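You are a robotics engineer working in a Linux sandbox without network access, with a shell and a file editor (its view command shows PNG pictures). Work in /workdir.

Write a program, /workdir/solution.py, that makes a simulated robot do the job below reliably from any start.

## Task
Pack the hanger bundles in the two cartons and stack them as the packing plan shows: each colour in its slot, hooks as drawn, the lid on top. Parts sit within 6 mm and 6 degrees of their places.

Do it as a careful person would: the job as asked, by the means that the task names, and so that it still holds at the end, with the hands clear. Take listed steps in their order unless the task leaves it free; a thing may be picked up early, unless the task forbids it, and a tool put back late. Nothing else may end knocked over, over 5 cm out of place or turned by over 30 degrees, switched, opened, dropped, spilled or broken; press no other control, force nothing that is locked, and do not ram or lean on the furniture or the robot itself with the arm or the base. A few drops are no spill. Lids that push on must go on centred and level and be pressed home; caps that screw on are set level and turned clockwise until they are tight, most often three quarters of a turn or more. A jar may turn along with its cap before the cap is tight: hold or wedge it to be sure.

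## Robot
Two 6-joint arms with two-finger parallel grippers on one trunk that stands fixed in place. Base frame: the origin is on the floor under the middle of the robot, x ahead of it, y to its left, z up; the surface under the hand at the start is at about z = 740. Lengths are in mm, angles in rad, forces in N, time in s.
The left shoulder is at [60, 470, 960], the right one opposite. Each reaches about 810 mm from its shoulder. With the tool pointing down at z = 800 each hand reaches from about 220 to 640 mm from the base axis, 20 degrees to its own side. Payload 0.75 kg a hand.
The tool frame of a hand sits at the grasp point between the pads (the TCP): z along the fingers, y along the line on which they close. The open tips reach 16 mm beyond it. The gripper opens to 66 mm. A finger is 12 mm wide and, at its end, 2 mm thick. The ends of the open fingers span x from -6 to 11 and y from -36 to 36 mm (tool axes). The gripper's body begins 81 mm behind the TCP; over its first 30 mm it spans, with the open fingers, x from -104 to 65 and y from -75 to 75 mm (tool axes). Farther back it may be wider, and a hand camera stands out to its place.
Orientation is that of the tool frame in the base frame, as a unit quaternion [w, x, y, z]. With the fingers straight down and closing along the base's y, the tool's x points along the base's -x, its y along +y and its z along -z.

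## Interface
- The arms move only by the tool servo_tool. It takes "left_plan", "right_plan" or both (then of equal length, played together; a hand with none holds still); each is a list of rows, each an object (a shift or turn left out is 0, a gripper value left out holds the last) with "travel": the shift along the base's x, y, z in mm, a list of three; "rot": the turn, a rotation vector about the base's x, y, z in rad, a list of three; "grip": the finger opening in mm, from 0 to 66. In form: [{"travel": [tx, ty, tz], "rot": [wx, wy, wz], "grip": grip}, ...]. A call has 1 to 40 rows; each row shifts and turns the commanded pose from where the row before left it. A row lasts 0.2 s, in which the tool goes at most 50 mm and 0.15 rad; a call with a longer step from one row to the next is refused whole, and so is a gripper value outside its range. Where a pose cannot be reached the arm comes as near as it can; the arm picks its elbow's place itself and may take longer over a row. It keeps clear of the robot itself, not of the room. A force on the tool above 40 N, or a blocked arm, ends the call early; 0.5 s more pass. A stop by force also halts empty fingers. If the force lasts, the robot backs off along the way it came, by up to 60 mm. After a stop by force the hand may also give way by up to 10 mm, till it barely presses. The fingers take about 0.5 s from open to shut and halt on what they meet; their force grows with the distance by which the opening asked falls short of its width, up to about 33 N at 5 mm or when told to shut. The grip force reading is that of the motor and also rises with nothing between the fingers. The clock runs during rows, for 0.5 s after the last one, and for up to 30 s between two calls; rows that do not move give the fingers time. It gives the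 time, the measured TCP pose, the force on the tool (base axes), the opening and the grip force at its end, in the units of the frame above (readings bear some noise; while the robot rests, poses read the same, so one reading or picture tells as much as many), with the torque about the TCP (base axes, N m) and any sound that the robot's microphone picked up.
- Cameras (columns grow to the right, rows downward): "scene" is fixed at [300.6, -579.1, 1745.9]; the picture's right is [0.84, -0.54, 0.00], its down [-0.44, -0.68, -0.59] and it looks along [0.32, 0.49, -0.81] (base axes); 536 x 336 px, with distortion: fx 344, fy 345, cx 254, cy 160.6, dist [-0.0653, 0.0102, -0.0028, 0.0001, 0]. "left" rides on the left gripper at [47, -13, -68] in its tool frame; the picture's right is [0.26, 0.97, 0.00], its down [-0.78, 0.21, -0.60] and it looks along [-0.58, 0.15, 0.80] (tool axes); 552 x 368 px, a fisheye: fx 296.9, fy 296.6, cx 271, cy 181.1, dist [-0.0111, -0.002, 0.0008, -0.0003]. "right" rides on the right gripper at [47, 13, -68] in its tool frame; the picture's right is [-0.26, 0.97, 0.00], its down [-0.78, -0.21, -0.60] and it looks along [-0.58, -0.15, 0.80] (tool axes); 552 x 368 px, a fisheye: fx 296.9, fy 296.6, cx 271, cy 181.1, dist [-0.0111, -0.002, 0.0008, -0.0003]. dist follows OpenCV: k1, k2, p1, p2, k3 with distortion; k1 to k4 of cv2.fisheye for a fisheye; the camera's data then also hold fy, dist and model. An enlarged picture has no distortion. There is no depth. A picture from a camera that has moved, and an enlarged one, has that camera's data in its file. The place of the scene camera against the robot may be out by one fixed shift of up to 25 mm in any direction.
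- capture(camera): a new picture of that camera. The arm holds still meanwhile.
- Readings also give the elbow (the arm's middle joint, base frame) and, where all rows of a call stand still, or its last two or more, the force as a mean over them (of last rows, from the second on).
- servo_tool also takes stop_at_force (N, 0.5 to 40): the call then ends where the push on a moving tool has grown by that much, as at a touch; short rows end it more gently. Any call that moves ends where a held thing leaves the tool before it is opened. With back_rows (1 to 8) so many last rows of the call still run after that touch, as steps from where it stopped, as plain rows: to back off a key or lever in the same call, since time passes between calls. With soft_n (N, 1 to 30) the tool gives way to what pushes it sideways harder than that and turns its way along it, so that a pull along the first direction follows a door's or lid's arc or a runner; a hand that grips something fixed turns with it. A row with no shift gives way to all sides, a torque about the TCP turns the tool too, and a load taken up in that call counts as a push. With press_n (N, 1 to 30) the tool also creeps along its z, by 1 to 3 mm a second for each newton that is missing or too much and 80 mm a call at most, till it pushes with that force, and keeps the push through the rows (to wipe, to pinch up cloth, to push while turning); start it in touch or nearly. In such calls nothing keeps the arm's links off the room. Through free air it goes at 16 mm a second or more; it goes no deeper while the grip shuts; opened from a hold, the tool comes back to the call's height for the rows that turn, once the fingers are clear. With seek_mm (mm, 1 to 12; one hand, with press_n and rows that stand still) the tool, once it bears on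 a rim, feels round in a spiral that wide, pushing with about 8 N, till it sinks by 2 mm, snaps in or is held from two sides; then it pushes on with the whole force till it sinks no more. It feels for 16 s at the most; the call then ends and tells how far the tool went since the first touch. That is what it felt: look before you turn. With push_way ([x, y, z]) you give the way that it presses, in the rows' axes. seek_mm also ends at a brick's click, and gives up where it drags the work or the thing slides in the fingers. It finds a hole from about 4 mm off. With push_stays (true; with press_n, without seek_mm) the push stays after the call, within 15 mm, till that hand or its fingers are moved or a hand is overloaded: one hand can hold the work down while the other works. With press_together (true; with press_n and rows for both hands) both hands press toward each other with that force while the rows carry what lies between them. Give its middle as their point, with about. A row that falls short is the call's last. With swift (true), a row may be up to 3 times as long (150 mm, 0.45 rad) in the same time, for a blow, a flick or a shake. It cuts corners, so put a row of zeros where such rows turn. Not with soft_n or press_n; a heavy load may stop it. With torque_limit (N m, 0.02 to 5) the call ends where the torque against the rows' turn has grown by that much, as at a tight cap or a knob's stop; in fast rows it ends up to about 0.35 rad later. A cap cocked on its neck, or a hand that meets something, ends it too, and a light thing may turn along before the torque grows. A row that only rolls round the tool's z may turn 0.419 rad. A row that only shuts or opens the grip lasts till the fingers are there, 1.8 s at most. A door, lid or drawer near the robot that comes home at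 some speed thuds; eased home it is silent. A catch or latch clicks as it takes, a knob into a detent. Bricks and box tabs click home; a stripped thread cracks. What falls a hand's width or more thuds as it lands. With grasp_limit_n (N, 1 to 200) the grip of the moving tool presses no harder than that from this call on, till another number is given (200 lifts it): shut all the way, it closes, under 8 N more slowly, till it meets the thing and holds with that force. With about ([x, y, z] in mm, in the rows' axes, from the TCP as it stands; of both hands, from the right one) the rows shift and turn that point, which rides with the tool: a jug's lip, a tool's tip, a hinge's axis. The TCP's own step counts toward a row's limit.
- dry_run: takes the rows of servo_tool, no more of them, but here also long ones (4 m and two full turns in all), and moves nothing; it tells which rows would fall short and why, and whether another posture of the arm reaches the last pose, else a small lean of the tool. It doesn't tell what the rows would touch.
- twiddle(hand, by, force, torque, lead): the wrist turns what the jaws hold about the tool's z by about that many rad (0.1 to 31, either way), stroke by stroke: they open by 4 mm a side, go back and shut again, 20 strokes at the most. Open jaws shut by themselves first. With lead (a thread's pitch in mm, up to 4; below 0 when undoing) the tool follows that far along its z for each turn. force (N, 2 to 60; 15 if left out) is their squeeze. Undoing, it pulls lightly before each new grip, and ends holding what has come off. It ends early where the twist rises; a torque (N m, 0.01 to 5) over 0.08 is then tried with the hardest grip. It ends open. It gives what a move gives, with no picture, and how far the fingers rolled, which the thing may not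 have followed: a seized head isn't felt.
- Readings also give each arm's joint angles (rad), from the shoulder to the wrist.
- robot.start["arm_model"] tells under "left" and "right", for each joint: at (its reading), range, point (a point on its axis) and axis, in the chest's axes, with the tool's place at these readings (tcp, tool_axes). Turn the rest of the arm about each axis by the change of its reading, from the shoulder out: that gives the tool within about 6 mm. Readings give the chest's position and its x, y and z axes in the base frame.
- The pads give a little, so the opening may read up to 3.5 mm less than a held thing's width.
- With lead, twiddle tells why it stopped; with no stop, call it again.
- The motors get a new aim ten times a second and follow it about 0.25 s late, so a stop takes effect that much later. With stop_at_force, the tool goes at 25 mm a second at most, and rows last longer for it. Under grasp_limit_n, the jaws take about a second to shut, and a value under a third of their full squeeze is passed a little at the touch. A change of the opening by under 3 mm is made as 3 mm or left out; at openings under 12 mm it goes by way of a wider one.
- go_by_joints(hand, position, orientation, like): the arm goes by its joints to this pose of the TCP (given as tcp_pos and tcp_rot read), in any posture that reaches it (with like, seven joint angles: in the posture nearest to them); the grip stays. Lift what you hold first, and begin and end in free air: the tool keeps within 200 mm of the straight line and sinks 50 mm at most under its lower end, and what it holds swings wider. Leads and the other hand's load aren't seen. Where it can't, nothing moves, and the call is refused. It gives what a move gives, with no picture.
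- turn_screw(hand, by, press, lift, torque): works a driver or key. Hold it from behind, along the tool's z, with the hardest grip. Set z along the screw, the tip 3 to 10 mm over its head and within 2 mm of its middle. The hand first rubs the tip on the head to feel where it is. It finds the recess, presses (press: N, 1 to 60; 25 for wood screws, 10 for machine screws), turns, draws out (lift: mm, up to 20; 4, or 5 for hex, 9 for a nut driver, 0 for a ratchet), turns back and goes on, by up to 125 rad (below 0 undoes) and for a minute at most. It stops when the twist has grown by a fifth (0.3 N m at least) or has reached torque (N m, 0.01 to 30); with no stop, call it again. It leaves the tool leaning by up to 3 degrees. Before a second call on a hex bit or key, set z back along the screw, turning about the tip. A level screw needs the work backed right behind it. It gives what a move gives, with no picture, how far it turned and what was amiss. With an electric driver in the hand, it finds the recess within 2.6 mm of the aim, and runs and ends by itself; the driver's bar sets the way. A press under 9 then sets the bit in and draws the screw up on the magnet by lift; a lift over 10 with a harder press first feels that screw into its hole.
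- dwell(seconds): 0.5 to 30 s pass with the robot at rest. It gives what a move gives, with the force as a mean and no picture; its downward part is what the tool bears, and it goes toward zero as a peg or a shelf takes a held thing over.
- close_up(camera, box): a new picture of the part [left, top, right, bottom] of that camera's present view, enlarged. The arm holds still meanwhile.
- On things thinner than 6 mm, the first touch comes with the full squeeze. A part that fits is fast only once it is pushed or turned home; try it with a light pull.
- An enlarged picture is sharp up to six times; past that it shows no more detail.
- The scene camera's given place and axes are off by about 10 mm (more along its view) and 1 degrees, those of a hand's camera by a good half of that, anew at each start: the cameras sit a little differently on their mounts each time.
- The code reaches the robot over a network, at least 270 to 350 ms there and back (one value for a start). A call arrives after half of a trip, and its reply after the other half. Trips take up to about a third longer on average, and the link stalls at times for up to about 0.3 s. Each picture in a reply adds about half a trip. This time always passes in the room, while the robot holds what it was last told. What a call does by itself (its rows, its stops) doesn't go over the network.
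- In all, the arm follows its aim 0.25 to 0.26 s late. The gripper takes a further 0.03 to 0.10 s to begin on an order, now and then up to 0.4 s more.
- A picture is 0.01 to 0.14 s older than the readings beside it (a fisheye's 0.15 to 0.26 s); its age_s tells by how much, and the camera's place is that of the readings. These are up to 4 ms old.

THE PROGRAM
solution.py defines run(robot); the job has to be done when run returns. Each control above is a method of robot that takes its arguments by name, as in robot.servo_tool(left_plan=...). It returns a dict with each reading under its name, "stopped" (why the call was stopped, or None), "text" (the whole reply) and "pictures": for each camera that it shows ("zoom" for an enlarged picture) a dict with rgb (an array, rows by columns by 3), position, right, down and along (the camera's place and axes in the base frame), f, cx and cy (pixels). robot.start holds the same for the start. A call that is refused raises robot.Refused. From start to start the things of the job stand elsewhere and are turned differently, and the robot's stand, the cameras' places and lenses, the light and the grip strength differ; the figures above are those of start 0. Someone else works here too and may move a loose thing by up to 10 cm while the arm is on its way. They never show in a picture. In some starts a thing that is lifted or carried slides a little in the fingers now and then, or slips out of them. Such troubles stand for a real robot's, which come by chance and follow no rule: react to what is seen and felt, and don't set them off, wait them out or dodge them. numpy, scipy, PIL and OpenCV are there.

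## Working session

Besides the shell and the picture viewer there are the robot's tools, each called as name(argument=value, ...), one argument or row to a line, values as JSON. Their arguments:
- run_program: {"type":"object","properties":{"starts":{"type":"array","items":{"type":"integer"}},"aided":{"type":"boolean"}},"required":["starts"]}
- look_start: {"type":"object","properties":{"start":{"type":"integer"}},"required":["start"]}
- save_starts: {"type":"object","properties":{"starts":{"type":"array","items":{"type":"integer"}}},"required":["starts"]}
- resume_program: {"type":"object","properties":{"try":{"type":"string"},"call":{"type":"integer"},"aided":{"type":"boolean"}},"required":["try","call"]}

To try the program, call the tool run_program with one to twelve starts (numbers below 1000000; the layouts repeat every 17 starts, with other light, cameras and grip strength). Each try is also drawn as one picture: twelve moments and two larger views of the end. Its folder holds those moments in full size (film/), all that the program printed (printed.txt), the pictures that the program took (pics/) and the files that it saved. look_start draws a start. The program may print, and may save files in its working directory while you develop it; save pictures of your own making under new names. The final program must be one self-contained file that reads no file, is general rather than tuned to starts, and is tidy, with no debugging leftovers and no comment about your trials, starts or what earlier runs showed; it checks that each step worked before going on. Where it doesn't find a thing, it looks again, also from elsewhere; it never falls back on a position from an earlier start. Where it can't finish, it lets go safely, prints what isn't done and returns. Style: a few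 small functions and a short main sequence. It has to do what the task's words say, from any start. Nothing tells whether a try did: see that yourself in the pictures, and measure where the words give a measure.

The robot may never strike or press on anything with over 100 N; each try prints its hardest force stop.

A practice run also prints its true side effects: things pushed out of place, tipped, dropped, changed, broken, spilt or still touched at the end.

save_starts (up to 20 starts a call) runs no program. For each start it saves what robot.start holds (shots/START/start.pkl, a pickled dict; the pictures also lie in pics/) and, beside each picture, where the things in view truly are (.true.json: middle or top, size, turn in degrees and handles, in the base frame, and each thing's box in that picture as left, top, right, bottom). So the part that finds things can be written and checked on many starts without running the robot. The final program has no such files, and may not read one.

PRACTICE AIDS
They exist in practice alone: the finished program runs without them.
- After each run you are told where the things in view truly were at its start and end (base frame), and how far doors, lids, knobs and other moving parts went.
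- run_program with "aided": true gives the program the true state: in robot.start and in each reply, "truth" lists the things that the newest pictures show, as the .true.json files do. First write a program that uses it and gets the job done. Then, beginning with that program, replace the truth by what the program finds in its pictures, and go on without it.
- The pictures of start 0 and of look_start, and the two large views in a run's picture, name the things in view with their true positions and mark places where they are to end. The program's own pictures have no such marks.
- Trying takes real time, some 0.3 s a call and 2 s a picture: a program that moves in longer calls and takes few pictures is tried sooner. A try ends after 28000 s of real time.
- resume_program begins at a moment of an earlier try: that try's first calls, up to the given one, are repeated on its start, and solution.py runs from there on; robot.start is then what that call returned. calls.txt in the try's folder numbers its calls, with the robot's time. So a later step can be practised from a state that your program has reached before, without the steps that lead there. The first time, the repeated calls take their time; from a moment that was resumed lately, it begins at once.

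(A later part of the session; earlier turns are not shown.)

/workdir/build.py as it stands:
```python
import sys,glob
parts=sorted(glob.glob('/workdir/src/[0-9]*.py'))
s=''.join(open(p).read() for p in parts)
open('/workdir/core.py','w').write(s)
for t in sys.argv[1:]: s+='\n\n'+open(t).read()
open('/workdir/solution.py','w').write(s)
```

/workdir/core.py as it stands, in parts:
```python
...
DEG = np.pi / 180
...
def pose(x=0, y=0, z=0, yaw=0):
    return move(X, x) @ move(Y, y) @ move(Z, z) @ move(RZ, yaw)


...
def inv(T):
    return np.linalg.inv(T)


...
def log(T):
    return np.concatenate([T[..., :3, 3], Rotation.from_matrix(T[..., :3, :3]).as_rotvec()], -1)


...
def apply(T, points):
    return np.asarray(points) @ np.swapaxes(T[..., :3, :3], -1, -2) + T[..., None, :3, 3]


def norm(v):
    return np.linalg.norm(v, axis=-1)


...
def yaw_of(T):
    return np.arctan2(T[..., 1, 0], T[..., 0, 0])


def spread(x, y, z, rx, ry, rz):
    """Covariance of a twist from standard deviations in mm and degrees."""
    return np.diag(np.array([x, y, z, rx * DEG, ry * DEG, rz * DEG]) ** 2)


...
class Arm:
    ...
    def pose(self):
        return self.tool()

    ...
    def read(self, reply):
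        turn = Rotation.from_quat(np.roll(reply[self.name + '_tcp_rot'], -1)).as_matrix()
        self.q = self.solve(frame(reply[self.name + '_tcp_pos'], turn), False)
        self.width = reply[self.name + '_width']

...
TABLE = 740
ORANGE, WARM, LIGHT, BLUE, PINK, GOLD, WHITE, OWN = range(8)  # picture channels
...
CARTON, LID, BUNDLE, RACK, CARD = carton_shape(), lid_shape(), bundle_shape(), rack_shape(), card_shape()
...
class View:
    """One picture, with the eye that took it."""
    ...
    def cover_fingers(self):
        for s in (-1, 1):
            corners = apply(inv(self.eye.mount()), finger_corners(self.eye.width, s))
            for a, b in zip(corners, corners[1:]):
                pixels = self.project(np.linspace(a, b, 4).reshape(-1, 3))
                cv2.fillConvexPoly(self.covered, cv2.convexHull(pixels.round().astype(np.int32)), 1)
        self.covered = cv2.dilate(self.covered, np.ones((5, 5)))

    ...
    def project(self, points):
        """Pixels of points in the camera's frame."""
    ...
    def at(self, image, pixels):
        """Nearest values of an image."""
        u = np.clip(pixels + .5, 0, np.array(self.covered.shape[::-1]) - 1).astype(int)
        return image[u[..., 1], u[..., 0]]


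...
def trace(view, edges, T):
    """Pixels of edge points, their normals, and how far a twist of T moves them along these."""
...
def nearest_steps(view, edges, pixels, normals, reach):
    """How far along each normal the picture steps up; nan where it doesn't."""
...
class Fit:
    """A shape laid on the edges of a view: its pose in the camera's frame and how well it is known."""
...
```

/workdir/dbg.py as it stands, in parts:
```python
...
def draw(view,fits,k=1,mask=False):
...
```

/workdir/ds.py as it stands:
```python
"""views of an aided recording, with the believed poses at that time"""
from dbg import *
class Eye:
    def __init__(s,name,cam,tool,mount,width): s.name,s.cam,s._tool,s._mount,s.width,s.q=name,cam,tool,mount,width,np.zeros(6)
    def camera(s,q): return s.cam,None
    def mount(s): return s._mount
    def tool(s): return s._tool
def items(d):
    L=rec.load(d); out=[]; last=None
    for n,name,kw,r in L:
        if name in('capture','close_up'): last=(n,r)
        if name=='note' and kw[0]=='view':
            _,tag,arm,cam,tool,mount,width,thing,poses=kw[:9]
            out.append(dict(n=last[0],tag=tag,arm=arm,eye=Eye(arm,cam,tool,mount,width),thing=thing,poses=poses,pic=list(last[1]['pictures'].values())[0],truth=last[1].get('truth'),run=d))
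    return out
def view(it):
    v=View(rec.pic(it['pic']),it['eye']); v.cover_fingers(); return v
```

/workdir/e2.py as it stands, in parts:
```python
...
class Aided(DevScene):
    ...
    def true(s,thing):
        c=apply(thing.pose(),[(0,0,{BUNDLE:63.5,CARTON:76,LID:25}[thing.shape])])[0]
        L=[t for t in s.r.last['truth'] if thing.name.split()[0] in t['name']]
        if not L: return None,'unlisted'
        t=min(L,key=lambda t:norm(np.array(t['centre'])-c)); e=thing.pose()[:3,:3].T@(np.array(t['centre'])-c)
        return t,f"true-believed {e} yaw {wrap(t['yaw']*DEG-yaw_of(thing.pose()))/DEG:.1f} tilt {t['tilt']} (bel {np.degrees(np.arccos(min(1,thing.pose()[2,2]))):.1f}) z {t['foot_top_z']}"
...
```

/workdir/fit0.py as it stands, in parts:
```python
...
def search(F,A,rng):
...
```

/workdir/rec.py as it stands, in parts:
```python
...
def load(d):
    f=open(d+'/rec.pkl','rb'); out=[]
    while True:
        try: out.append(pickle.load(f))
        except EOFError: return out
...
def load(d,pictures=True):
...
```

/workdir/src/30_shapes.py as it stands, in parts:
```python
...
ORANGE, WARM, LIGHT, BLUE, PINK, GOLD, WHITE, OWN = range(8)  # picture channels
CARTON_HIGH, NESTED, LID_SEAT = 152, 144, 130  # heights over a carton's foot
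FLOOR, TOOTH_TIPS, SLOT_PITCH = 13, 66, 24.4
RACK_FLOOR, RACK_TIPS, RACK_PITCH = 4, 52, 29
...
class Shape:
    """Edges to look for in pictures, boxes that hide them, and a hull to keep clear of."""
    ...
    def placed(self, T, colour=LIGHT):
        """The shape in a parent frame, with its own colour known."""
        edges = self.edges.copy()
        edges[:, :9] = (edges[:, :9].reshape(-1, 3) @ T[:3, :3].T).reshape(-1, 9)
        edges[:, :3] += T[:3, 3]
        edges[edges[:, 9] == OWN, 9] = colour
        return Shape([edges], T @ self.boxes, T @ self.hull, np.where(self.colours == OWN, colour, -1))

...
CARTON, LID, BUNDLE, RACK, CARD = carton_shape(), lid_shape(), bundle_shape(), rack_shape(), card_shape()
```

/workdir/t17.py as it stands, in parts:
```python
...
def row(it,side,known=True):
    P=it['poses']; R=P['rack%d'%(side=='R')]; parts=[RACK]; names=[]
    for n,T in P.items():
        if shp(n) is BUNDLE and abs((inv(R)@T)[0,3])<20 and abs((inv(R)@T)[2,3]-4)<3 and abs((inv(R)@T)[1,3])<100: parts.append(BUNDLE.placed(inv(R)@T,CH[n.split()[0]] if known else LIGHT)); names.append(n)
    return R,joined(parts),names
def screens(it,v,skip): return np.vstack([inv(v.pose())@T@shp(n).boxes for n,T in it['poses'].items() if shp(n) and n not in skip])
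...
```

View /workdir/v/m.png

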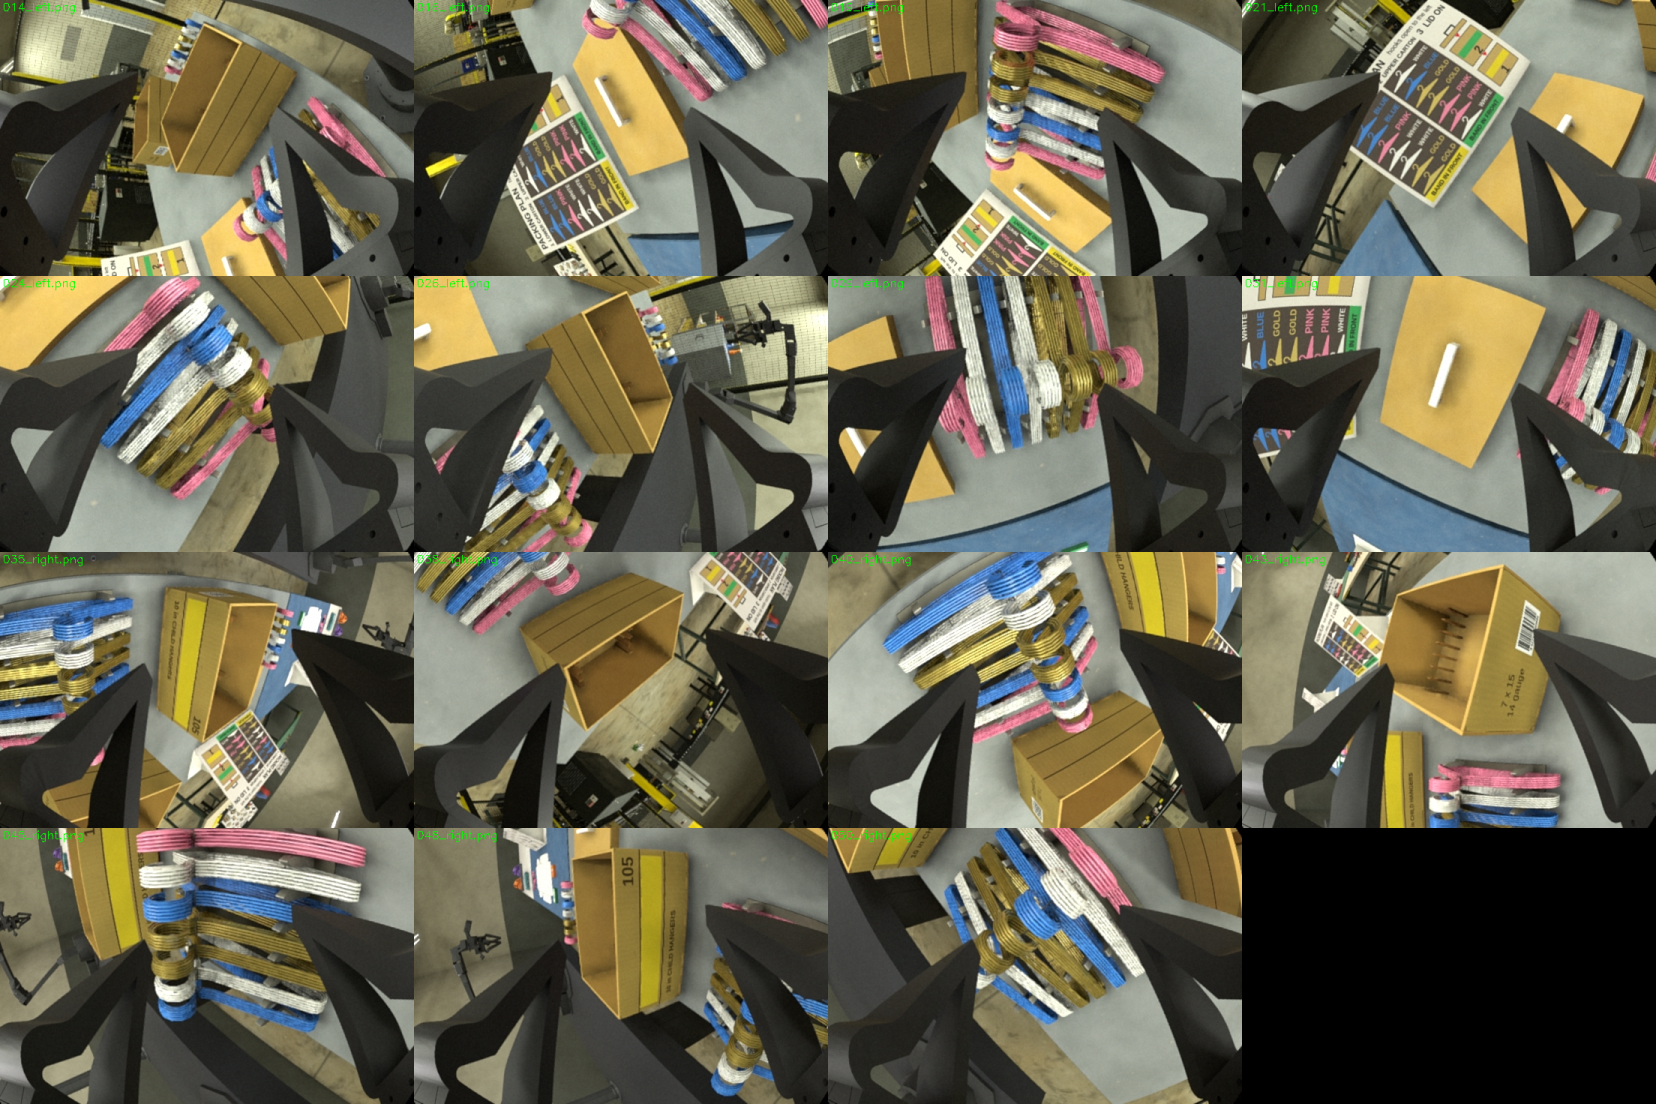

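```bash
cd /workdir; export OMP_NUM_THREADS=1; python3 build.py; cat > t21.py <<'EOF'
from t17 import *
R_=[]
for d in (17,18,19,20):
  for it in items(f'runs/012_start{d}'):
    if it['thing']!='rack': continue
    v=View(rec.pic(it['pic']),it['eye'])
    if it['arm']!='scene': v.cover_fingers(); sides=['LR'[it['arm']=='right']]; cov=spread(4,4,3,1,1,1.5)
    else:
        sides=[min('LR',key=lambda s:norm(v.project(apply(inv(v.pose())@row(it,s)[0],[(0,0,60)]))[0]-[268,166]))]; cov=spread(25,25,25,1,1,1.5)
    for side in sides:
        R,S,names=row(it,side)
        f=Fit(v,S,inv(v.pose())@R,cov,screens(it,v,names+['rack%d'%(side=='R')]))
        if not f.count: continue
        u,n,mv=trace(v,f.edges,f.pose); g=nearest_steps(v,f.edges,u,n,3); sc=norm(mv[:,:3])
        print(d,it['arm'],side,len(f.edges),f'{f.share:.2f}',tw(log(inv(f.guess)@f.pose)),' '.join(f'{np.nanmedian(g[f.edges[:,9]==c]):5.2f}/{np.mean(abs(g[f.edges[:,9]==c]-np.nanmedian(g[f.edges[:,9]==c]))<.9):.2f}' for c in (BLUE,PINK,GOLD,WHITE)),f'px/mm {np.median(sc):.2f}')
EOF
python3 t21.py 2>&1 | grep -v -i warn
```

```text
17 scene L 988 0.52 [11.69 12.32 22.37 -0.44  0.45  0.68] -0.10/0.63 -0.40/0.56  0.08/0.52  0.12/0.47 px/mm 0.99
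17 scene R 1004 0.29 [13.27  2.75 23.51 -0.15  0.24 -0.17] -0.12/0.30 -0.08/0.48  0.03/0.16 -0.13/0.25 px/mm 0.88
17 left L 794 0.52 [-0.08 -1.15  0.76 -0.05  0.19  0.12]  0.18/0.58 -0.40/0.59  0.54/0.53 -0.31/0.49 px/mm 1.07
17 left L 979 0.49 [-1.66 -0.36  0.38 -0.08  0.72 -0.29] -0.17/0.60 -0.37/0.47 -0.17/0.48 -0.35/0.49 px/mm 1.25
17 left L 860 0.49 [ 0.29  0.4  -0.51  0.65 -0.23  0.06] -0.04/0.60 -0.97/0.37  0.03/0.56 -0.14/0.55 px/mm 1.10
17 right R 859 0.57 [ 0.3   0.38  0.2  -0.28 -0.05  0.1 ] -0.00/0.56 -0.34/0.69  0.50/0.66 -0.22/0.57 px/mm 1.12
17 right R 1172 0.48 [ 0.41  1.73  0.02  0.43 -0.59  0.34] -0.44/0.52 -1.34/0.68  0.03/0.44 -0.32/0.65 px/mm 1.09
17 right R 900 0.55 [-0.14  2.33 -0.29  0.78 -0.19 -0.02] -0.11/0.57 -1.03/0.51  0.46/0.51  0.03/0.64 px/mm 1.08
18 scene L 897 0.53 [-24.98 -11.38   3.61  -0.48   0.49  -0.63] -0.02/0.59 -0.28/0.60  0.15/0.50 -0.08/0.43 px/mm 1.01
18 scene R 556 0.54 [-18.79  -9.   -11.73   0.11   1.21  -0.81] -0.07/0.54 -0.02/0.71  0.35/0.58 -0.30/0.52 px/mm 1.09
18 left L 806 0.49 [ 0.53 -1.89  1.01 -0.28 -0.2  -0.05]  0.15/0.45 -0.34/0.59  0.01/0.43 -0.00/0.48 px/mm 1.01
18 left L 916 0.54 [ 0.5  -0.13  0.34 -0.14  0.1  -0.28] -0.77/0.48 -0.33/0.34  0.06/0.59 -0.33/0.65 px/mm 1.08
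18 left L 1018 0.61 [ 0.22  0.12 -1.14  0.81 -0.34  0.08] -0.57/0.78 -0.44/0.42  0.12/0.53 -0.11/0.76 px/mm 1.09
18 right R 826 0.56 [ 0.75  0.29  0.81 -0.27 -0.35  0.01] -0.01/0.61 -0.70/0.56  0.43/0.48 -0.14/0.61 px/mm 1.11
18 right R 890 0.44 [ 0.9   2.2  -0.12  0.94  0.11  0.48] -0.65/0.52 -0.78/0.39  0.43/0.37  0.08/0.52 px/mm 1.34
18 right R 844 0.50 [-0.19  1.91 -0.48  0.99  0.37 -0.19] -0.14/0.61 -1.53/0.46  0.62/0.46  0.23/0.62 px/mm 1.08
19 scene L 1095 0.63 [15.85 -6.46 18.73  0.22 -0.74  0.44] -0.06/0.69 -0.10/0.68  0.18/0.64 -0.24/0.57 px/mm 0.91
19 scene R 1072 0.56 [ 8.93  2.94 17.65  0.47 -0.21  0.7 ] -0.05/0.54 -0.01/0.64  0.13/0.51 -0.14/0.60 px/mm 0.83
19 left L 1125 0.57 [ 0.03  0.1  -1.58  0.15  0.1  -0.07]  0.21/0.65 -0.34/0.70  0.08/0.55 -0.62/0.52 px/mm 1.04
19 left L 1032 0.50 [-1.15 -0.87  0.35 -0.37 -0.35  0.04] -0.54/0.58 -0.12/0.43  0.07/0.42 -0.37/0.58 px/mm 1.31
19 left L 774 0.53 [ 0.17  0.59 -0.01  0.54 -0.02  0.17]  0.16/0.51 -0.37/0.51  0.04/0.63 -0.04/0.49 px/mm 1.03
19 right R 901 0.58 [-0.21  0.3   0.33 -0.09 -0.34 -0.06] -0.01/0.59 -0.18/0.59  0.41/0.58 -0.30/0.62 px/mm 1.05
19 right R 903 0.41 [0.52 1.5  1.3  0.53 0.47 0.4 ] -0.34/0.39 -1.06/0.44  0.26/0.34 -0.01/0.49 px/mm 1.28
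19 right R 718 0.51 [-0.68  1.95 -0.17  0.96  0.01  0.27]  0.08/0.57 -0.00/0.75  0.45/0.44 -0.05/0.46 px/mm 1.08
20 scene L 1030 0.59 [  3.02 -23.43  19.41  -0.79   0.06   1.11]  0.15/0.67 -0.18/0.64  0.49/0.49 -0.11/0.50 px/mm 0.96
20 scene R 981 0.42 [ -6.45 -11.55  13.91  -0.74  -0.35   1.18] -0.28/0.53 -0.38/0.23 -0.01/0.43 -0.10/0.33 px/mm 0.86
20 left L 1106 0.67 [-0.12 -1.    0.07  0.06 -0.1   0.25]  0.29/0.64 -0.05/0.75 -0.12/0.58 -0.05/0.54 px/mm 0.97
20 left L 753 0.48 [-0.95  0.85  2.05  0.45  0.32  0.07] -0.63/0.58 -0.51/0.38 -0.35/0.47  0.00/0.52 px/mm 1.17
20 left L 802 0.57 [ 1.09  2.03  1.09  1.08 -0.15  0.2 ]  0.06/0.50 -0.37/0.56  0.07/0.64 -0.14/0.54 px/mm 1.11
20 right R 990 0.53 [ 0.95  0.53  0.23 -0.23 -0.26  0.07] -0.41/0.48 -0.52/0.68  0.09/0.50 -0.25/0.60 px/mm 1.07
20 right R 795 0.50 [ 0.71  1.66  0.02  0.77 -0.11  0.15] -0.21/0.37 -0.07/0.71  0.31/0.48 -0.01/0.51 px/mm 1.11
20 right R 912 0.56 [-0.53  1.12  1.91 -0.15 -0.49  0.14] -0.30/0.43 -0.12/0.72  0.31/0.44 -0.05/0.59 px/mm 1.21
```

```bash
cd /workdir; export OMP_NUM_THREADS=1; cat > t22.py <<'EOF'
from t17 import *
its=[it for it in items('runs/012_start18') if it['thing']=='rack' and it['arm']=='right']
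it=its[2]; v=view(it); R,S,names=row(it,'R')
f=Fit(v,S,inv(v.pose())@R,spread(4,4,3,1,1,1.5),screens(it,v,names+['rack1']))
a=draw(v,[f],4)[:900,600:1800]
ch=v.channels; c=np.dstack([ch[...,BLUE],ch[...,GOLD],ch[...,PINK]]); c=cv2.resize(np.clip(128+c*250,0,255).astype(np.uint8),None,fx=2,fy=2)[:450,300:900]
w=cv2.resize(np.clip(ch[...,WHITE]*200,0,255).astype(np.uint8),None,fx=2,fy=2)[:450,300:900]
cv2.imwrite('v/m.png',np.hstack([a,np.vstack([c,np.dstack([w]*3)])]))
EOF
python3 t22.py
```

```text
(no output)
```

View /workdir/v/m.png

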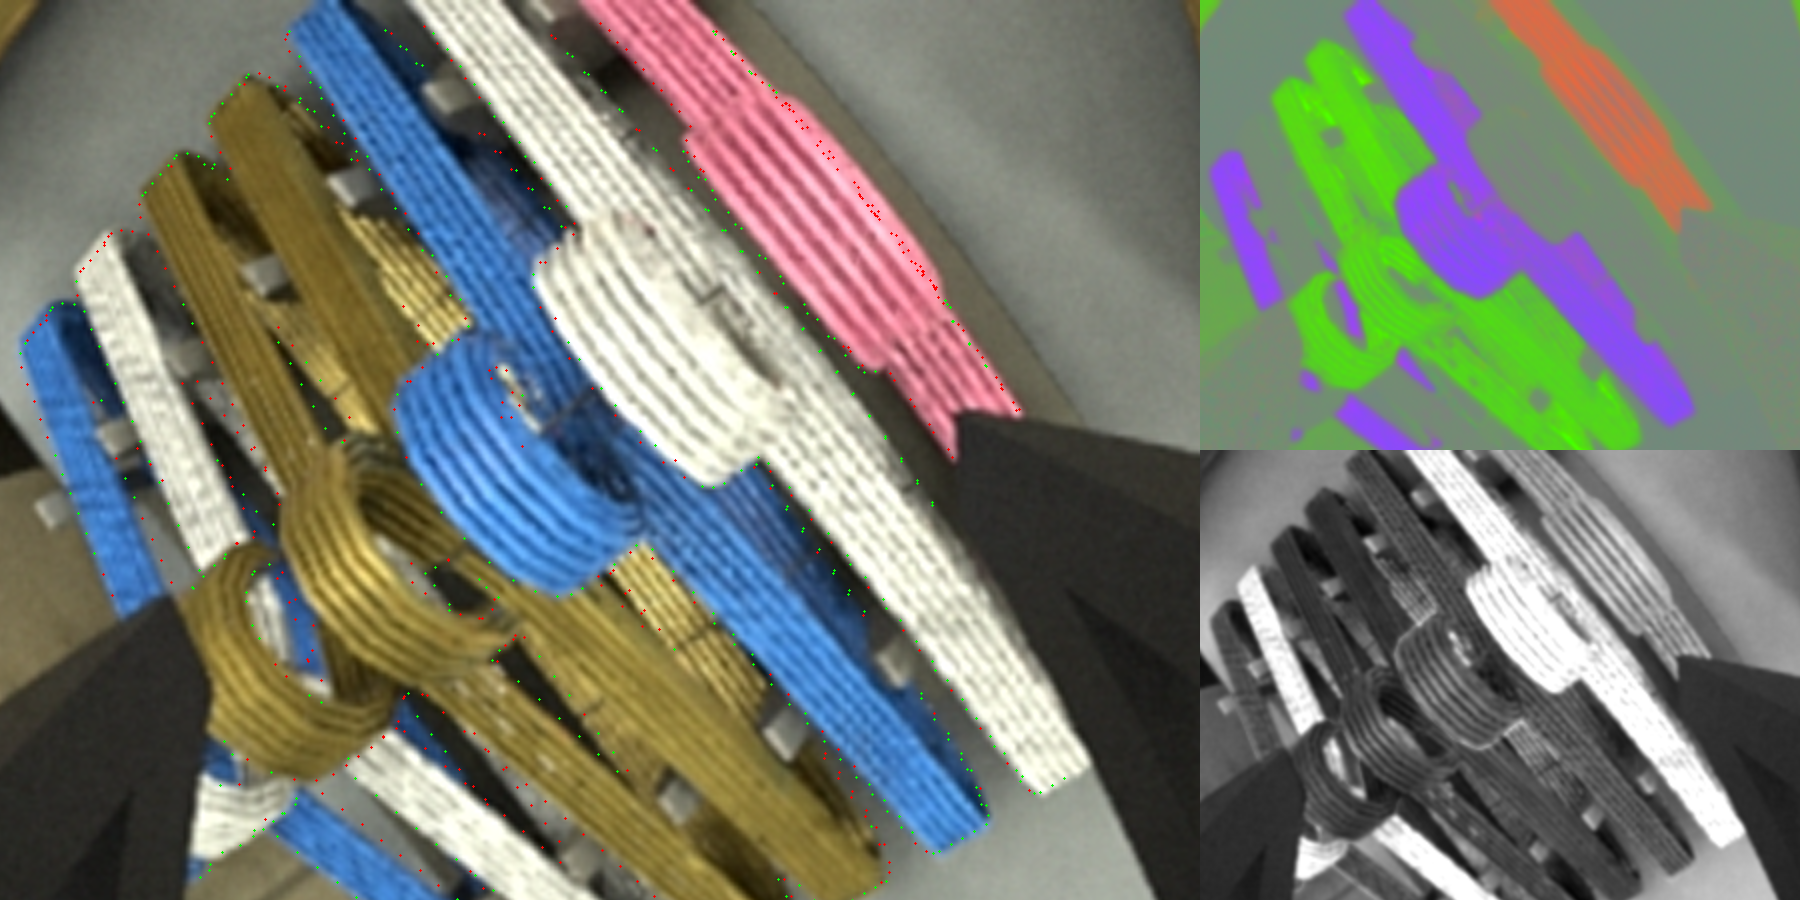

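```bash
cd /workdir; export OMP_NUM_THREADS=1; cat > t23.py <<'EOF'
from t17 import *
import collections
D=[]
for d in (17,18,19,20):
  for it in items(f'runs/012_start{d}'):
    if it['tag'] not in('survey','zoom'): continue
    v=View(rec.pic(it['pic']),it['eye'])
    if it['arm']!='scene': v.cover_fingers(); sides='LR'; cov=spread(2,2,2,.3,.3,.5)
    elif it['thing']=='rack':
        sides=[min('LR',key=lambda s:norm(v.project(apply(inv(v.pose())@row(it,s)[0],[(0,0,60)]))[0]-[268,166]))]; cov=spread(25,25,25,1,1,1.5)
    else: continue
    for side in sides:
        R,S,names=row(it,side)
        if it['arm']!='scene' and norm((inv(v.pose())@R)[:3,3])>420: continue
        f=Fit(v,S,inv(v.pose())@R,cov,screens(it,v,names+['rack%d'%(side=='R')]))
        if f.share<.45 or f.count<150: continue
        E=f.edges; u,n,mv=trace(v,E,f.pose); g=nearest_steps(v,E,u,n,3); sc=norm(mv[:,:3]); way=mv[:,:3]/sc[:,None]
        slot=np.round(E[:,1]/29)
        D.append(np.c_[E[:,0],E[:,1]-29*slot,E[:,2]-4,way,g/sc,E[:,9],sc,np.full(len(E),it['arm']=='scene'),slot,E[:,3:6]])
D=np.vstack(D); D=D[np.isfinite(D[:,6])]; x,y,z=D[:,:3].T; way=D[:,3:6]; r=D[:,6]
seg=np.select([abs(D[:,12])>.9,z>98,z>72,abs(x)>119.5,z<11],['round','hook','neck','end','bar'],'shoulder')
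seg=np.where((seg=='round')&(z>60),'hookround',seg)
print('residual >0: real edge lies inside the model')
for s in np.unique(seg):
    for nm,m in (('y side',abs(way[:,1])>.9),('mixed top',(abs(way[:,1])<=.9)&(abs(way[:,1])>.5)&(way[:,2]<0)),('mixed under',(abs(way[:,1])<=.9)&(abs(way[:,1])>.5)&(way[:,2]>0)),('top',(abs(way[:,1])<=.5)&(way[:,2]<0)),('under',(abs(way[:,1])<=.5)&(way[:,2]>0))):
        k=(seg==s)&m
        if k.sum()>30: print(f'{s:10s}{nm:12s}',' | '.join(' '.join(f'{np.median(r[k&(D[:,7]==c)&(D[:,9]==sc)]):5.2f}' if (k&(D[:,7]==c)&(D[:,9]==sc)).sum()>10 else '   - ' for c in (BLUE,PINK,GOLD,WHITE)) for sc in(0,1)),k.sum(),f'mad {np.median(abs(r[k]-np.median(r[k]))):.2f}')
for sl in range(-3,4):
    k=(D[:,10]==sl)&(abs(way[:,1])>.8); print(sl,f'{np.median(r[k&(way[:,1]>0)]):.2f} {np.median(r[k&(way[:,1]<0)]):.2f}',end=' | ')
EOF
python3 t23.py 2>&1 | grep -v -i warn
```

```text
residual >0: real edge lies inside the model
bar       y side       -0.37 -0.53 -0.35 -0.01 | -0.21  0.05  0.03 -0.04 6658 mad 0.64
bar       mixed top    -0.08  0.24 -0.75 -0.54 |  0.18 -0.23  0.15  0.46 773 mad 0.90
bar       mixed under  -1.32 -1.60 -1.07  0.06 | -0.09  0.01  0.34  1.12 610 mad 0.97
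end       y side        0.13 -0.15  0.38  0.36 |  0.34  0.28  0.50  0.59 1220 mad 0.75
end       mixed top     0.12  0.07  0.68 -0.22 |  0.60 -0.01  1.07 -0.02 298 mad 0.71
end       mixed under   0.73  0.04  0.67  1.96 |  0.29  0.08  0.37  0.12 398 mad 0.86
end       top           0.30 -0.37  0.66 -0.65 |    -   0.41  1.26 -0.48 630 mad 0.74
end       under        -0.67 -1.13 -0.43 -0.97 |    -     -     -     -  144 mad 0.64
hook      y side       -0.13 -0.21  0.22 -0.25 |  0.88 -0.21  0.49  0.08 2105 mad 0.66
hook      mixed top    -0.00 -0.21  0.12 -0.42 |  0.71  0.41  0.45 -0.02 1353 mad 0.83
hook      mixed under   0.52  0.74  0.66 -0.07 |  1.29  0.50  1.02 -0.73 800 mad 0.76
hook      top          -0.18 -0.40  0.21 -0.62 | -0.14 -0.25  0.13 -1.04 970 mad 0.64
hook      under         0.16 -0.11  0.64 -0.40 |    -     -     -     -  409 mad 0.63
hookround top           0.09 -0.24  0.51 -0.38 | -0.05 -0.55  0.30 -0.60 1119 mad 0.51
hookround under         0.76  0.30  0.85 -0.18 |  1.32  1.21  1.46  1.09 615 mad 0.66
neck      y side       -0.37 -0.11  0.06 -0.72 |  0.63  0.17  0.60 -0.06 400 mad 0.58
neck      mixed top     0.82 -0.40  0.73 -0.37 |  0.42  0.07  1.22 -0.93 238 mad 0.80
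neck      mixed under     -     -     -  -1.15 |    -     -     -     -  66 mad 0.74
neck      top           0.06 -0.17  0.47 -0.46 |    -     -     -     -  75 mad 0.64
neck      under        -0.30 -0.15  0.48 -0.62 |    -     -     -     -  109 mad 0.67
round     top          -0.15 -0.76  0.29 -0.85 | -0.05 -0.31  0.52 -0.55 1421 mad 0.54
round     under        -0.03 -0.46  0.27 -0.28 | -0.30 -0.80 -0.42 -0.94 256 mad 0.48
shoulder  y side       -0.52 -0.45 -0.09 -0.40 | -0.45 -0.32  0.04 -0.22 6977 mad 0.68
shoulder  mixed top     0.23 -0.06  0.44  0.55 | -0.24 -1.00  0.22  0.19 3255 mad 0.79
shoulder  mixed under   0.21 -0.35 -0.12  0.76 | -0.27 -0.57 -0.12 -0.45 1634 mad 0.90
shoulder  top             -  -1.33  0.89    -  |  0.03    -     -     -  74 mad 0.96
shoulder  under           -     -     -     -  | -0.76    -     -     -  72 mad 0.87
-3 -0.09 -0.55 | -2 0.01 -0.35 | -1 0.16 -0.00 | 0 -0.02 -0.30 | 1 -0.29 -0.17 | 2 -0.31 0.09 | 3 -0.86 -0.21 | 
```

```bash
cd /workdir; export OMP_NUM_THREADS=1; cat > src/55_finding.py <<'EOF'


# ------------------------------------------------------------------- finding

CELL, BORDER = 5, 50
GROUND = np.moveaxis(np.mgrid[0:1250:CELL, -900:900:CELL], 0, -1)
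YAWS = np.arange(36) * np.pi / 36


class Search:
    """Tries shapes at every yaw and place on the table in one view."""

    def __init__(self, view):
        size = int(view.picture['f'] * CELL / (1.3 * (view.pose()[2, 3] - TABLE - 60)) + 1) | 1
        self.view, self.layers, self.picture = view, {}, cv2.dilate(view.channels, np.ones((size, size)))
        self.picture[view.covered > 0] = np.nan

    def shifted(self, cell, channel):
        """What the view shows at that many cells from each place."""
        x, y, level = cell
        if level not in self.layers:
            points = np.dstack([GROUND, np.full(GROUND.shape[:2], TABLE + level * CELL)])
            pixels = self.view.project(apply(inv(self.view.pose()), points))
            self.layers[level] = np.moveaxis(self.view.at(self.picture, pixels), 2, 0).copy()
        return self.layers[level][channel, BORDER + x:x - BORDER, BORDER + y:y - BORDER]

    def scores(self, edges, yaws=YAWS):
        """The share of the edges across which the view steps up."""
        ways = edges[:, 6:9] / norm(edges[:, 6:9])[:, None]
        pairs = apply(pose(yaw=yaws)[:, None], edges[:, None, :3] + [[2.5], [-8]] * ways[:, None])
        return np.array([sum(np.fmin(np.fmax(self.shifted(a, c) - self.shifted(b, c), -.03), .12)
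                             for (a, b), c in zip(cells, edges[:, 9].astype(int)))
                         for cells in np.round(pairs / CELL).astype(int)]) / (.12 * len(edges))


def peaks(scores, count, yaws=YAWS):
    """The best poses that lie well apart."""
    scores = scores.copy()
    for _ in range(count):
        k, i, j = np.unravel_index(scores.argmax(), scores.shape)
        yield scores[k, i, j], pose(*GROUND[BORDER + i, BORDER + j], TABLE, yaws[k])
        scores[np.arange(k - 3, k + 4) % len(yaws), max(i - 5, 0):i + 6, max(j - 5, 0):j + 6] = -1
EOF
python3 build.py; cat > t24.py <<'EOF'
from t17 import *
def err(T,P,sym=np.pi): return norm(T[:2,3]-P[:2,3]), ((yaw_of(T)-yaw_of(P)+sym/2)%sym-sym/2)/DEG
for d in (17,18,19,20):
  for it in items(f'runs/012_start{d}')[:1]:
    v=View(rec.pic(it['pic']),it['eye']); P=it['poses']; S=Search(v)
    for nm,sh,names,yaws in (('carton',CARTON,['yellow','green'],YAWS),('lid',LID,['lid'],YAWS),('card',CARD,['card'],YAWS[10:27]-np.pi)):
        t=time.time(); E=sh.edges[::len(sh.edges)//80]; sc=S.scores(E,yaws); o=''
        for s,T in peaks(sc,6,yaws):
            n=min(names,key=lambda n:err(T,P[n])[0]); e=err(T,P[n]); o+=f' {s:.2f}[{n[0]} {e[0]:.0f},{e[1]:.0f}]'
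        print(d,nm,len(E),o,f'{time.time()-t:.1f}s')
EOF
python3 t24.py
```

```text
17 carton 84  0.57[y 23,2] 0.55[g 20,0] 0.35[y 25,2] 0.33[y 58,2] 0.33[g 32,0] 0.32[y 71,87] 0.3s
17 lid 81  0.80[l 27,0] 0.69[l 228,-10] 0.57[l 341,65] 0.56[l 47,0] 0.55[l 54,-85] 0.55[l 322,-90] 0.2sTraceback (most recent call last):
  File "/workdir/t24.py", line 7, in <module>
    t=time.time(); E=sh.edges[::len(sh.edges)//80]; sc=S.scores(E,yaws); o=''
                                                       ~~~~~~~~^^^^^^^^
  File "/workdir/core.py", line 724, in scores
    return np.array([sum(np.fmin(np.fmax(self.shifted(a, c) - self.shifted(b, c), -.03), .12)
                     ~~~^^^^^^^^^^^^^^^^^^^^^^^^^^^^^^^^^^^^^^^^^^^^^^^^^^^^^^^^^^^^^^^^^^^^^
                         for (a, b), c in zip(cells, edges[:, 9].astype(int)))
                         ^^^^^^^^^^^^^^^^^^^^^^^^^^^^^^^^^^^^^^^^^^^^^^^^^^^^^
ValueError: operands could not be broadcast together with shapes (150,260) (0,260) 
```

```bash
cd /workdir; export OMP_NUM_THREADS=1; sed -i 's/CELL, BORDER = 5, 50/CELL, BORDER = 5, 56/; s/np.mgrid\[0:1250:CELL, -900:900:CELL\]/np.mgrid[-30:1330:CELL, -930:930:CELL]/' src/55_finding.py; python3 build.py; python3 t24.py; python3 - <<'EOF'
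import json,glob
print(open('/workdir/lay.py').read())
t=json.load(open(glob.glob('/workdir/shots/3/pics/*scene*.true.json')[0])); print(t if len(str(t))<1500 else str(t)[:1500])
EOF
```

```text
17 carton 84  0.57[y 23,2] 0.55[g 20,0] 0.35[y 25,2] 0.33[y 58,2] 0.33[g 32,0] 0.32[y 71,87] 0.2s
17 lid 81  0.80[l 27,0] 0.69[l 228,-10] 0.57[l 341,65] 0.56[l 47,0] 0.55[l 54,-85] 0.55[l 322,-90] 0.1s
17 card 98  0.68[c 25,5] 0.38[c 25,5] 0.38[c 154,5] 0.36[c 124,0] 0.34[c 60,5] 0.34[c 51,5] 0.3s
18 carton 84  0.39[g 26,-1] 0.35[y 31,-1] 0.33[y 618,89] 0.31[y 213,4] 0.31[y 214,4] 0.31[y 686,-1] 0.2s
18 lid 81  0.79[l 28,0] 0.65[l 83,-85] 0.61[l 363,-85] 0.59[l 280,5] 0.58[l 82,-90] 0.57[l 871,-85] 0.2s
18 card 98  0.92[c 49,0] 0.58[c 27,0] 0.52[c 102,-5] 0.51[c 160,0] 0.50[c 69,0] 0.48[c 196,-5] 0.3s
19 carton 84  0.56[g 13,1] 0.53[y 5,2] 0.37[g 46,1] 0.34[g 45,1] 0.32[y 66,2] 0.31[y 57,2] 0.2s
19 lid 81  1.00[l 10,1] 0.73[l 346,-14] 0.66[l 63,-89] 0.63[l 342,-9] 0.63[l 57,-89] 0.58[l 342,-9] 0.2s
19 card 98  0.76[c 25,10] 0.45[c 24,5] 0.44[c 106,15] 0.44[c 59,10] 0.42[c 132,10] 0.39[c 23,10] 0.2s
20 carton 84  0.58[y 22,1] 0.52[g 20,3] 0.34[g 64,-87] 0.33[y 62,1] 0.32[y 61,1] 0.32[y 73,-84] 0.2s
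20 lid 81  0.81[l 31,1] 0.66[l 59,1] 0.64[l 348,-84] 0.64[l 555,-4] 0.63[l 272,-4] 0.62[l 93,-84] 0.1s
20 card 98  0.72[c 25,0] 0.45[c 55,0] 0.41[c 95,5] 0.41[c 64,0] 0.40[c 128,0] 0.40[c 51,5] 0.2s
import json,glob,numpy as np
def layout(s):
    T={}
    for f in sorted(glob.glob(f'/workdir/shots/{s}/**/*.true.json',recursive=True)):
        d=json.load(open(f))
        for t in (d if isinstance(d,list) else d.get('things',d)):
            T[(t['name'],tuple(np.round(t.get('centre',t.get('middle')))))]=t
    return list(T.values())
if __name__=='__main__':
    print(open(sorted(glob.glob('/workdir/shots/0/**/*.true.json',recursive=True))[0]).read()[:700])
    for s in range(17):
        L=layout(s); o=f'{s:2d} '
        for n in ('yellow','green','lid'):
            t=[t for t in L if n in t['name']]
            o+=f"{n[0]}:"+(f"({t[0]['centre'][0]:4.0f},{t[0]['centre'][1]:5.0f},{t[0]['yaw']:5.0f}) " if t else '?')
        for sg in (1,-1):
            b=sorted([t for t in L if 'bundle' in t['name'] and t['centre'][1]*sg>0],key=lambda t:t['centre'][0])
            o+=f" | {'L' if sg>0 else 'R'} ({b[0]['centre'][0]:.0f},{b[0]['centre'][1]:.0f})-({b[-1]['centre'][0]:.0f},{b[-1]['centre'][1]:.0f}) y{b[0]['yaw']:.0f}"
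        print(o)

{'time_s': 0.0, 'things': [{'name': 'yellow banded carton', 'centre': [456.0, 11.0, 816.0], 'size': [278.0, 184.0, 152.0], 'yaw': -171.0, 'tilt': 0, 'foot_top_z': [740.0, 892.0], 'box': [179, 108, 271, 208]}, {'name': 'green banded carton', 'centre': [616.0, -340.0, 816.0], 'size': [278.0, 184.0, 152.0], 'yaw': -103.0, 'tilt': 0, 'foot_top_z': [740.0, 892.0], 'box': [279, 150, 382, 266]}, {'name': 'carton lid', 'centre': [604.0, 307.0, 765.0], 'size': [290.0, 196.0, 50.0], 'yaw': -96.0, 'tilt': 0, 'foot_top_z': [740.0, 790.0], 'box': [198, 80, 256, 123]}, {'name': 'gold hanger bundle', 'centre': [320.0, -321.0, 808.0], 'size': [260.0, 17.0, 127.0], 'yaw': -85.0, 'tilt': 0, 'foot_top_z': [744.0, 871.0], 'box': [210, 228, 268, 294]}, {'name': 'gold hanger bundle', 'centre': [318.0, 327.0, 808.0], 'size': [260.0, 17.0, 127.0], 'yaw': -100.0, 'tilt': 0, 'foot_top_z': [744.0, 871.0], 'box': [137, 106, 155, 147]}, {'name': 'white hanger bundle', 'centre': [407.0, -313.0, 808.0], 'size': [260.0, 17.0, 127.0], 'yaw': -85.0, 'tilt': 0, 'foot_top_z': [744.0, 871.0], 'box': [234, 213, 293, 277]}, {'name': 'white hanger bundle', 'centre': [404.0, 311.0, 808.0], 'size': [260.0, 17.0, 127.0], 'yaw': 80.0, 'tilt': 0, 'foot_top_z': [744.0, 871.0]}, {'name': 'pink hanger bundle', 'centre': [261.0, 337.0, 808.0], 'size': [260.0, 17.0, 127.0], 'yaw': -100.0, 'tilt': 0, 'foot_top_z': [744.0, 871.0], 'box': [122, 110, 140, 158]}, {'name': 'blue hanger bundle', 'centre': [262.0, -326.0, 808.0], 's
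```

```bash
cd /workdir; export OMP_NUM_THREADS=1; cat >> src/55_finding.py <<'EOF'


def rack_candidates(search, count):
    """Poses of racks, each with the colours that suit its slots."""
    tops = BUNDLE.edges[(BUNDLE.edges[:, 2] > 18) & (BUNDLE.edges[:, 8] < -.4)][::5]
    singles = np.array([search.scores(Shape([tops]).placed(pose(z=RACK_FLOOR), c).edges) for c in COLOURS.values()])
    slots = np.round(apply(pose(yaw=YAWS), np.outer(np.arange(-3, 4), (0, RACK_PITCH, 0)))[..., :2] / CELL).astype(int)
    best = np.sqrt(np.maximum(singles.max(0), 0))
    rows = np.array([sum(np.roll(layer, -cell, (0, 1)) for cell in cells) for layer, cells in zip(best, slots)]) / 7
    for score, T in peaks(rows, count):
        k = round(yaw_of(T) / YAWS[1])
        cells = ((T[:2, 3] - GROUND[BORDER, BORDER]) / CELL + slots[k]).astype(int) % rows.shape[1:]
        yield score, T, [list(COLOURS)[singles[:, k, i, j].argmax()] for i, j in cells]
EOF
sed -i "s/^CARTON_HIGH, NESTED/COLOURS = {'blue': BLUE, 'pink': PINK, 'gold': GOLD, 'white': WHITE}\nCARTON_HIGH, NESTED/" src/30_shapes.py
python3 build.py; cat > t25.py <<'EOF'
from t17 import *
def err(T,P,sym=np.pi): return norm(T[:2,3]-P[:2,3]), ((yaw_of(T)-yaw_of(P)+sym/2)%sym-sym/2)/DEG
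for d in (17,18,19,20):
  for it in items(f'runs/012_start{d}'):
    if it['tag']!='area' and (it['thing']!='rack' or it['arm']=='scene'): continue
    v=View(rec.pic(it['pic']),it['eye']); P=it['poses']
    if it['arm']!='scene': v.cover_fingers()
    t=time.time(); S=Search(v); o=''
    for s,T,cols in rack_candidates(S,4):
        n=min(('rack0','rack1'),key=lambda n:err(T,P[n])[0]); e=err(T,P[n]); o+=f" {s:.2f}[{n[-1]} {e[0]:.0f},{e[1]:.0f} {''.join(c[0] for c in cols)}]"
    print(d,it['arm'],o,f'{time.time()-t:.1f}s')
EOF
python3 t25.py
```

```text
17 scene  0.76[0 45,-5 pwbwgwp] 0.75[0 53,-5 wwbwgww] 0.73[0 21,-5 pwbwgwp] 0.72[0 65,-5 bpwbwgw] 0.4s
17 left  0.68[0 297,-75 bgggggg] 0.67[0 296,-75 gbggggg] 0.65[0 297,-75 ggggggg] 0.65[0 332,-75 wwwwwww] 0.4s
17 left  0.68[0 7,0 wwbwggw] 0.65[0 29,0 wbwggww] 0.63[0 31,0 pwwbwgg] 0.60[0 37,0 wbwwgwg] 0.3s
17 left  0.65[0 27,0 wbwggpw] 0.65[0 10,0 pwbwggp] 0.59[0 57,0 bwggpwg] 0.56[0 22,0 pwbwggp] 0.3s
17 right  0.69[1 6,1 pwbgwwb] 0.68[1 29,1 wpwbgww] 0.65[1 90,1 wwwpwbg] 0.62[1 60,1 wwpwbgg] 0.4s
17 right  0.76[1 11,1 pwbggwb] 0.74[1 27,1 wbggwbb] 0.71[1 161,11 bpwbbgw] 0.69[1 142,11 pwbwwww] 0.3s
17 right  0.70[1 6,1 pwbggwb] 0.64[1 32,1 wbwgwbw] 0.59[1 31,1 wpwbggw] 0.56[1 25,6 pwbwgwb] 0.3s
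18 scene  0.72[0 30,-0 pwbwgww] 0.70[0 56,-0 wbpwbwg] 0.69[0 44,-0 wbwgwpg] 0.68[1 63,21 pwbggbb] 0.3s
18 left  0.67[0 31,-0 bpwbwgw] 0.66[0 16,-0 pwbwgww] 0.65[0 390,-70 wwwwwgg] 0.65[0 386,-75 wwwwggg] 0.4s
18 left  0.61[0 6,-0 pwbwwgp] 0.61[0 62,-0 wbwwpww] 0.59[0 28,-0 wbwwgpw] 0.55[0 33,-0 wpwbwwg] 0.3s
18 left  0.67[0 5,-0 pwbwggp] 0.64[0 28,-0 wbwggpw] 0.61[0 32,-0 wpwbwgg] 0.54[0 62,-0 gwpwbwg] 0.4s
18 right  0.68[1 7,1 pwbggwb] 0.66[1 34,1 bpwbggw] 0.63[0 306,10 ggggggg] 0.63[0 338,10 ggggggg] 0.4s
18 right  0.69[1 211,1 pbbbbbb] 0.67[1 11,6 pwbwgwb] 0.64[1 223,1 bbbbbbb] 0.64[1 212,1 bpbbbbb] 0.4s
18 right  0.59[1 1,-4 pwbggwb] 0.57[1 29,-4 wpwbggw] 0.54[1 37,51 wwbwwwb] 0.53[1 31,1 wbggwbw] 0.3s
19 scene  0.70[0 9,2 pwbwgwp] 0.69[1 12,0 pwbggwb] 0.67[0 22,-3 pwbwgwp] 0.67[0 61,-3 wwpwbwg] 0.4s
19 left  0.71[0 15,2 pwbwggp] 0.68[0 26,2 bpwbwgg] 0.62[0 26,-3 pwbwggp] 0.60[0 36,2 wbwggpb] 0.4s
19 left  0.68[0 366,-18 pbbbbbb] 0.67[0 344,-18 bbbbbbw] 0.67[0 16,-3 pwbwggp] 0.67[0 257,2 wwwbbww] 0.4s
19 left  0.68[0 4,2 pwbwggp] 0.59[0 30,2 wbwggpb] 0.56[0 32,2 wpwbwgg] 0.56[0 64,82 wgwwwww] 0.3s
19 right  0.70[1 8,0 pwbgwwb] 0.64[1 32,-5 wpwbgww] 0.64[1 22,-5 pwbgwwb] 0.63[0 125,-13 ggggggw] 0.3s
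19 right  0.71[1 17,10 wbbgwwb] 0.68[1 229,5 wwwbwww] 0.66[1 49,20 wwwwwwb] 0.64[1 39,80 bwwwwww] 0.3s
19 right  0.61[1 30,0 wbggwbb] 0.58[1 30,-90 bbbwbww] 0.58[1 132,-85 wwwwwww] 0.57[1 3,0 pwbggwb] 0.3s
20 scene  0.74[0 25,0 pwbwggp] 0.71[0 40,-5 bpwbwgw] 0.68[0 61,-5 gbpwbwg] 0.68[0 61,-5 wpwbwgw] 0.3s
20 left  0.72[0 4,0 pwbwggp] 0.65[0 31,0 wpwbwgg] 0.64[0 33,0 wbwggpb] 0.64[1 519,85 wwwwwww] 0.4s
20 left  0.59[0 12,0 pwbwwwp] 0.55[0 61,5 gwpwbwg] 0.54[0 32,-5 wbwwgpb] 0.54[0 47,-50 wbwwwwg] 0.3s
20 left  0.60[0 5,0 pwbwggp] 0.53[0 30,0 wbwggpb] 0.53[0 67,-70 wwggpgg] 0.53[0 33,0 wpwbwgg] 0.3s
20 right  0.75[1 3,-0 pwbgwwb] 0.67[1 32,-0 wpwbgww] 0.65[1 29,-0 wbgwwbb] 0.63[0 460,-75 ggggggg] 0.3s
20 right  0.62[1 7,-0 pwbggwb] 0.60[1 48,70 wwwggww] 0.58[1 31,-0 bpwbggw] 0.56[1 81,70 wwwgwwg] 0.3s
20 right  0.67[1 3,-0 pwwggwb] 0.62[1 54,85 gwgwwww] 0.60[1 28,-25 wwbggwb] 0.60[1 27,-0 pwwwgwb] 0.3s
```

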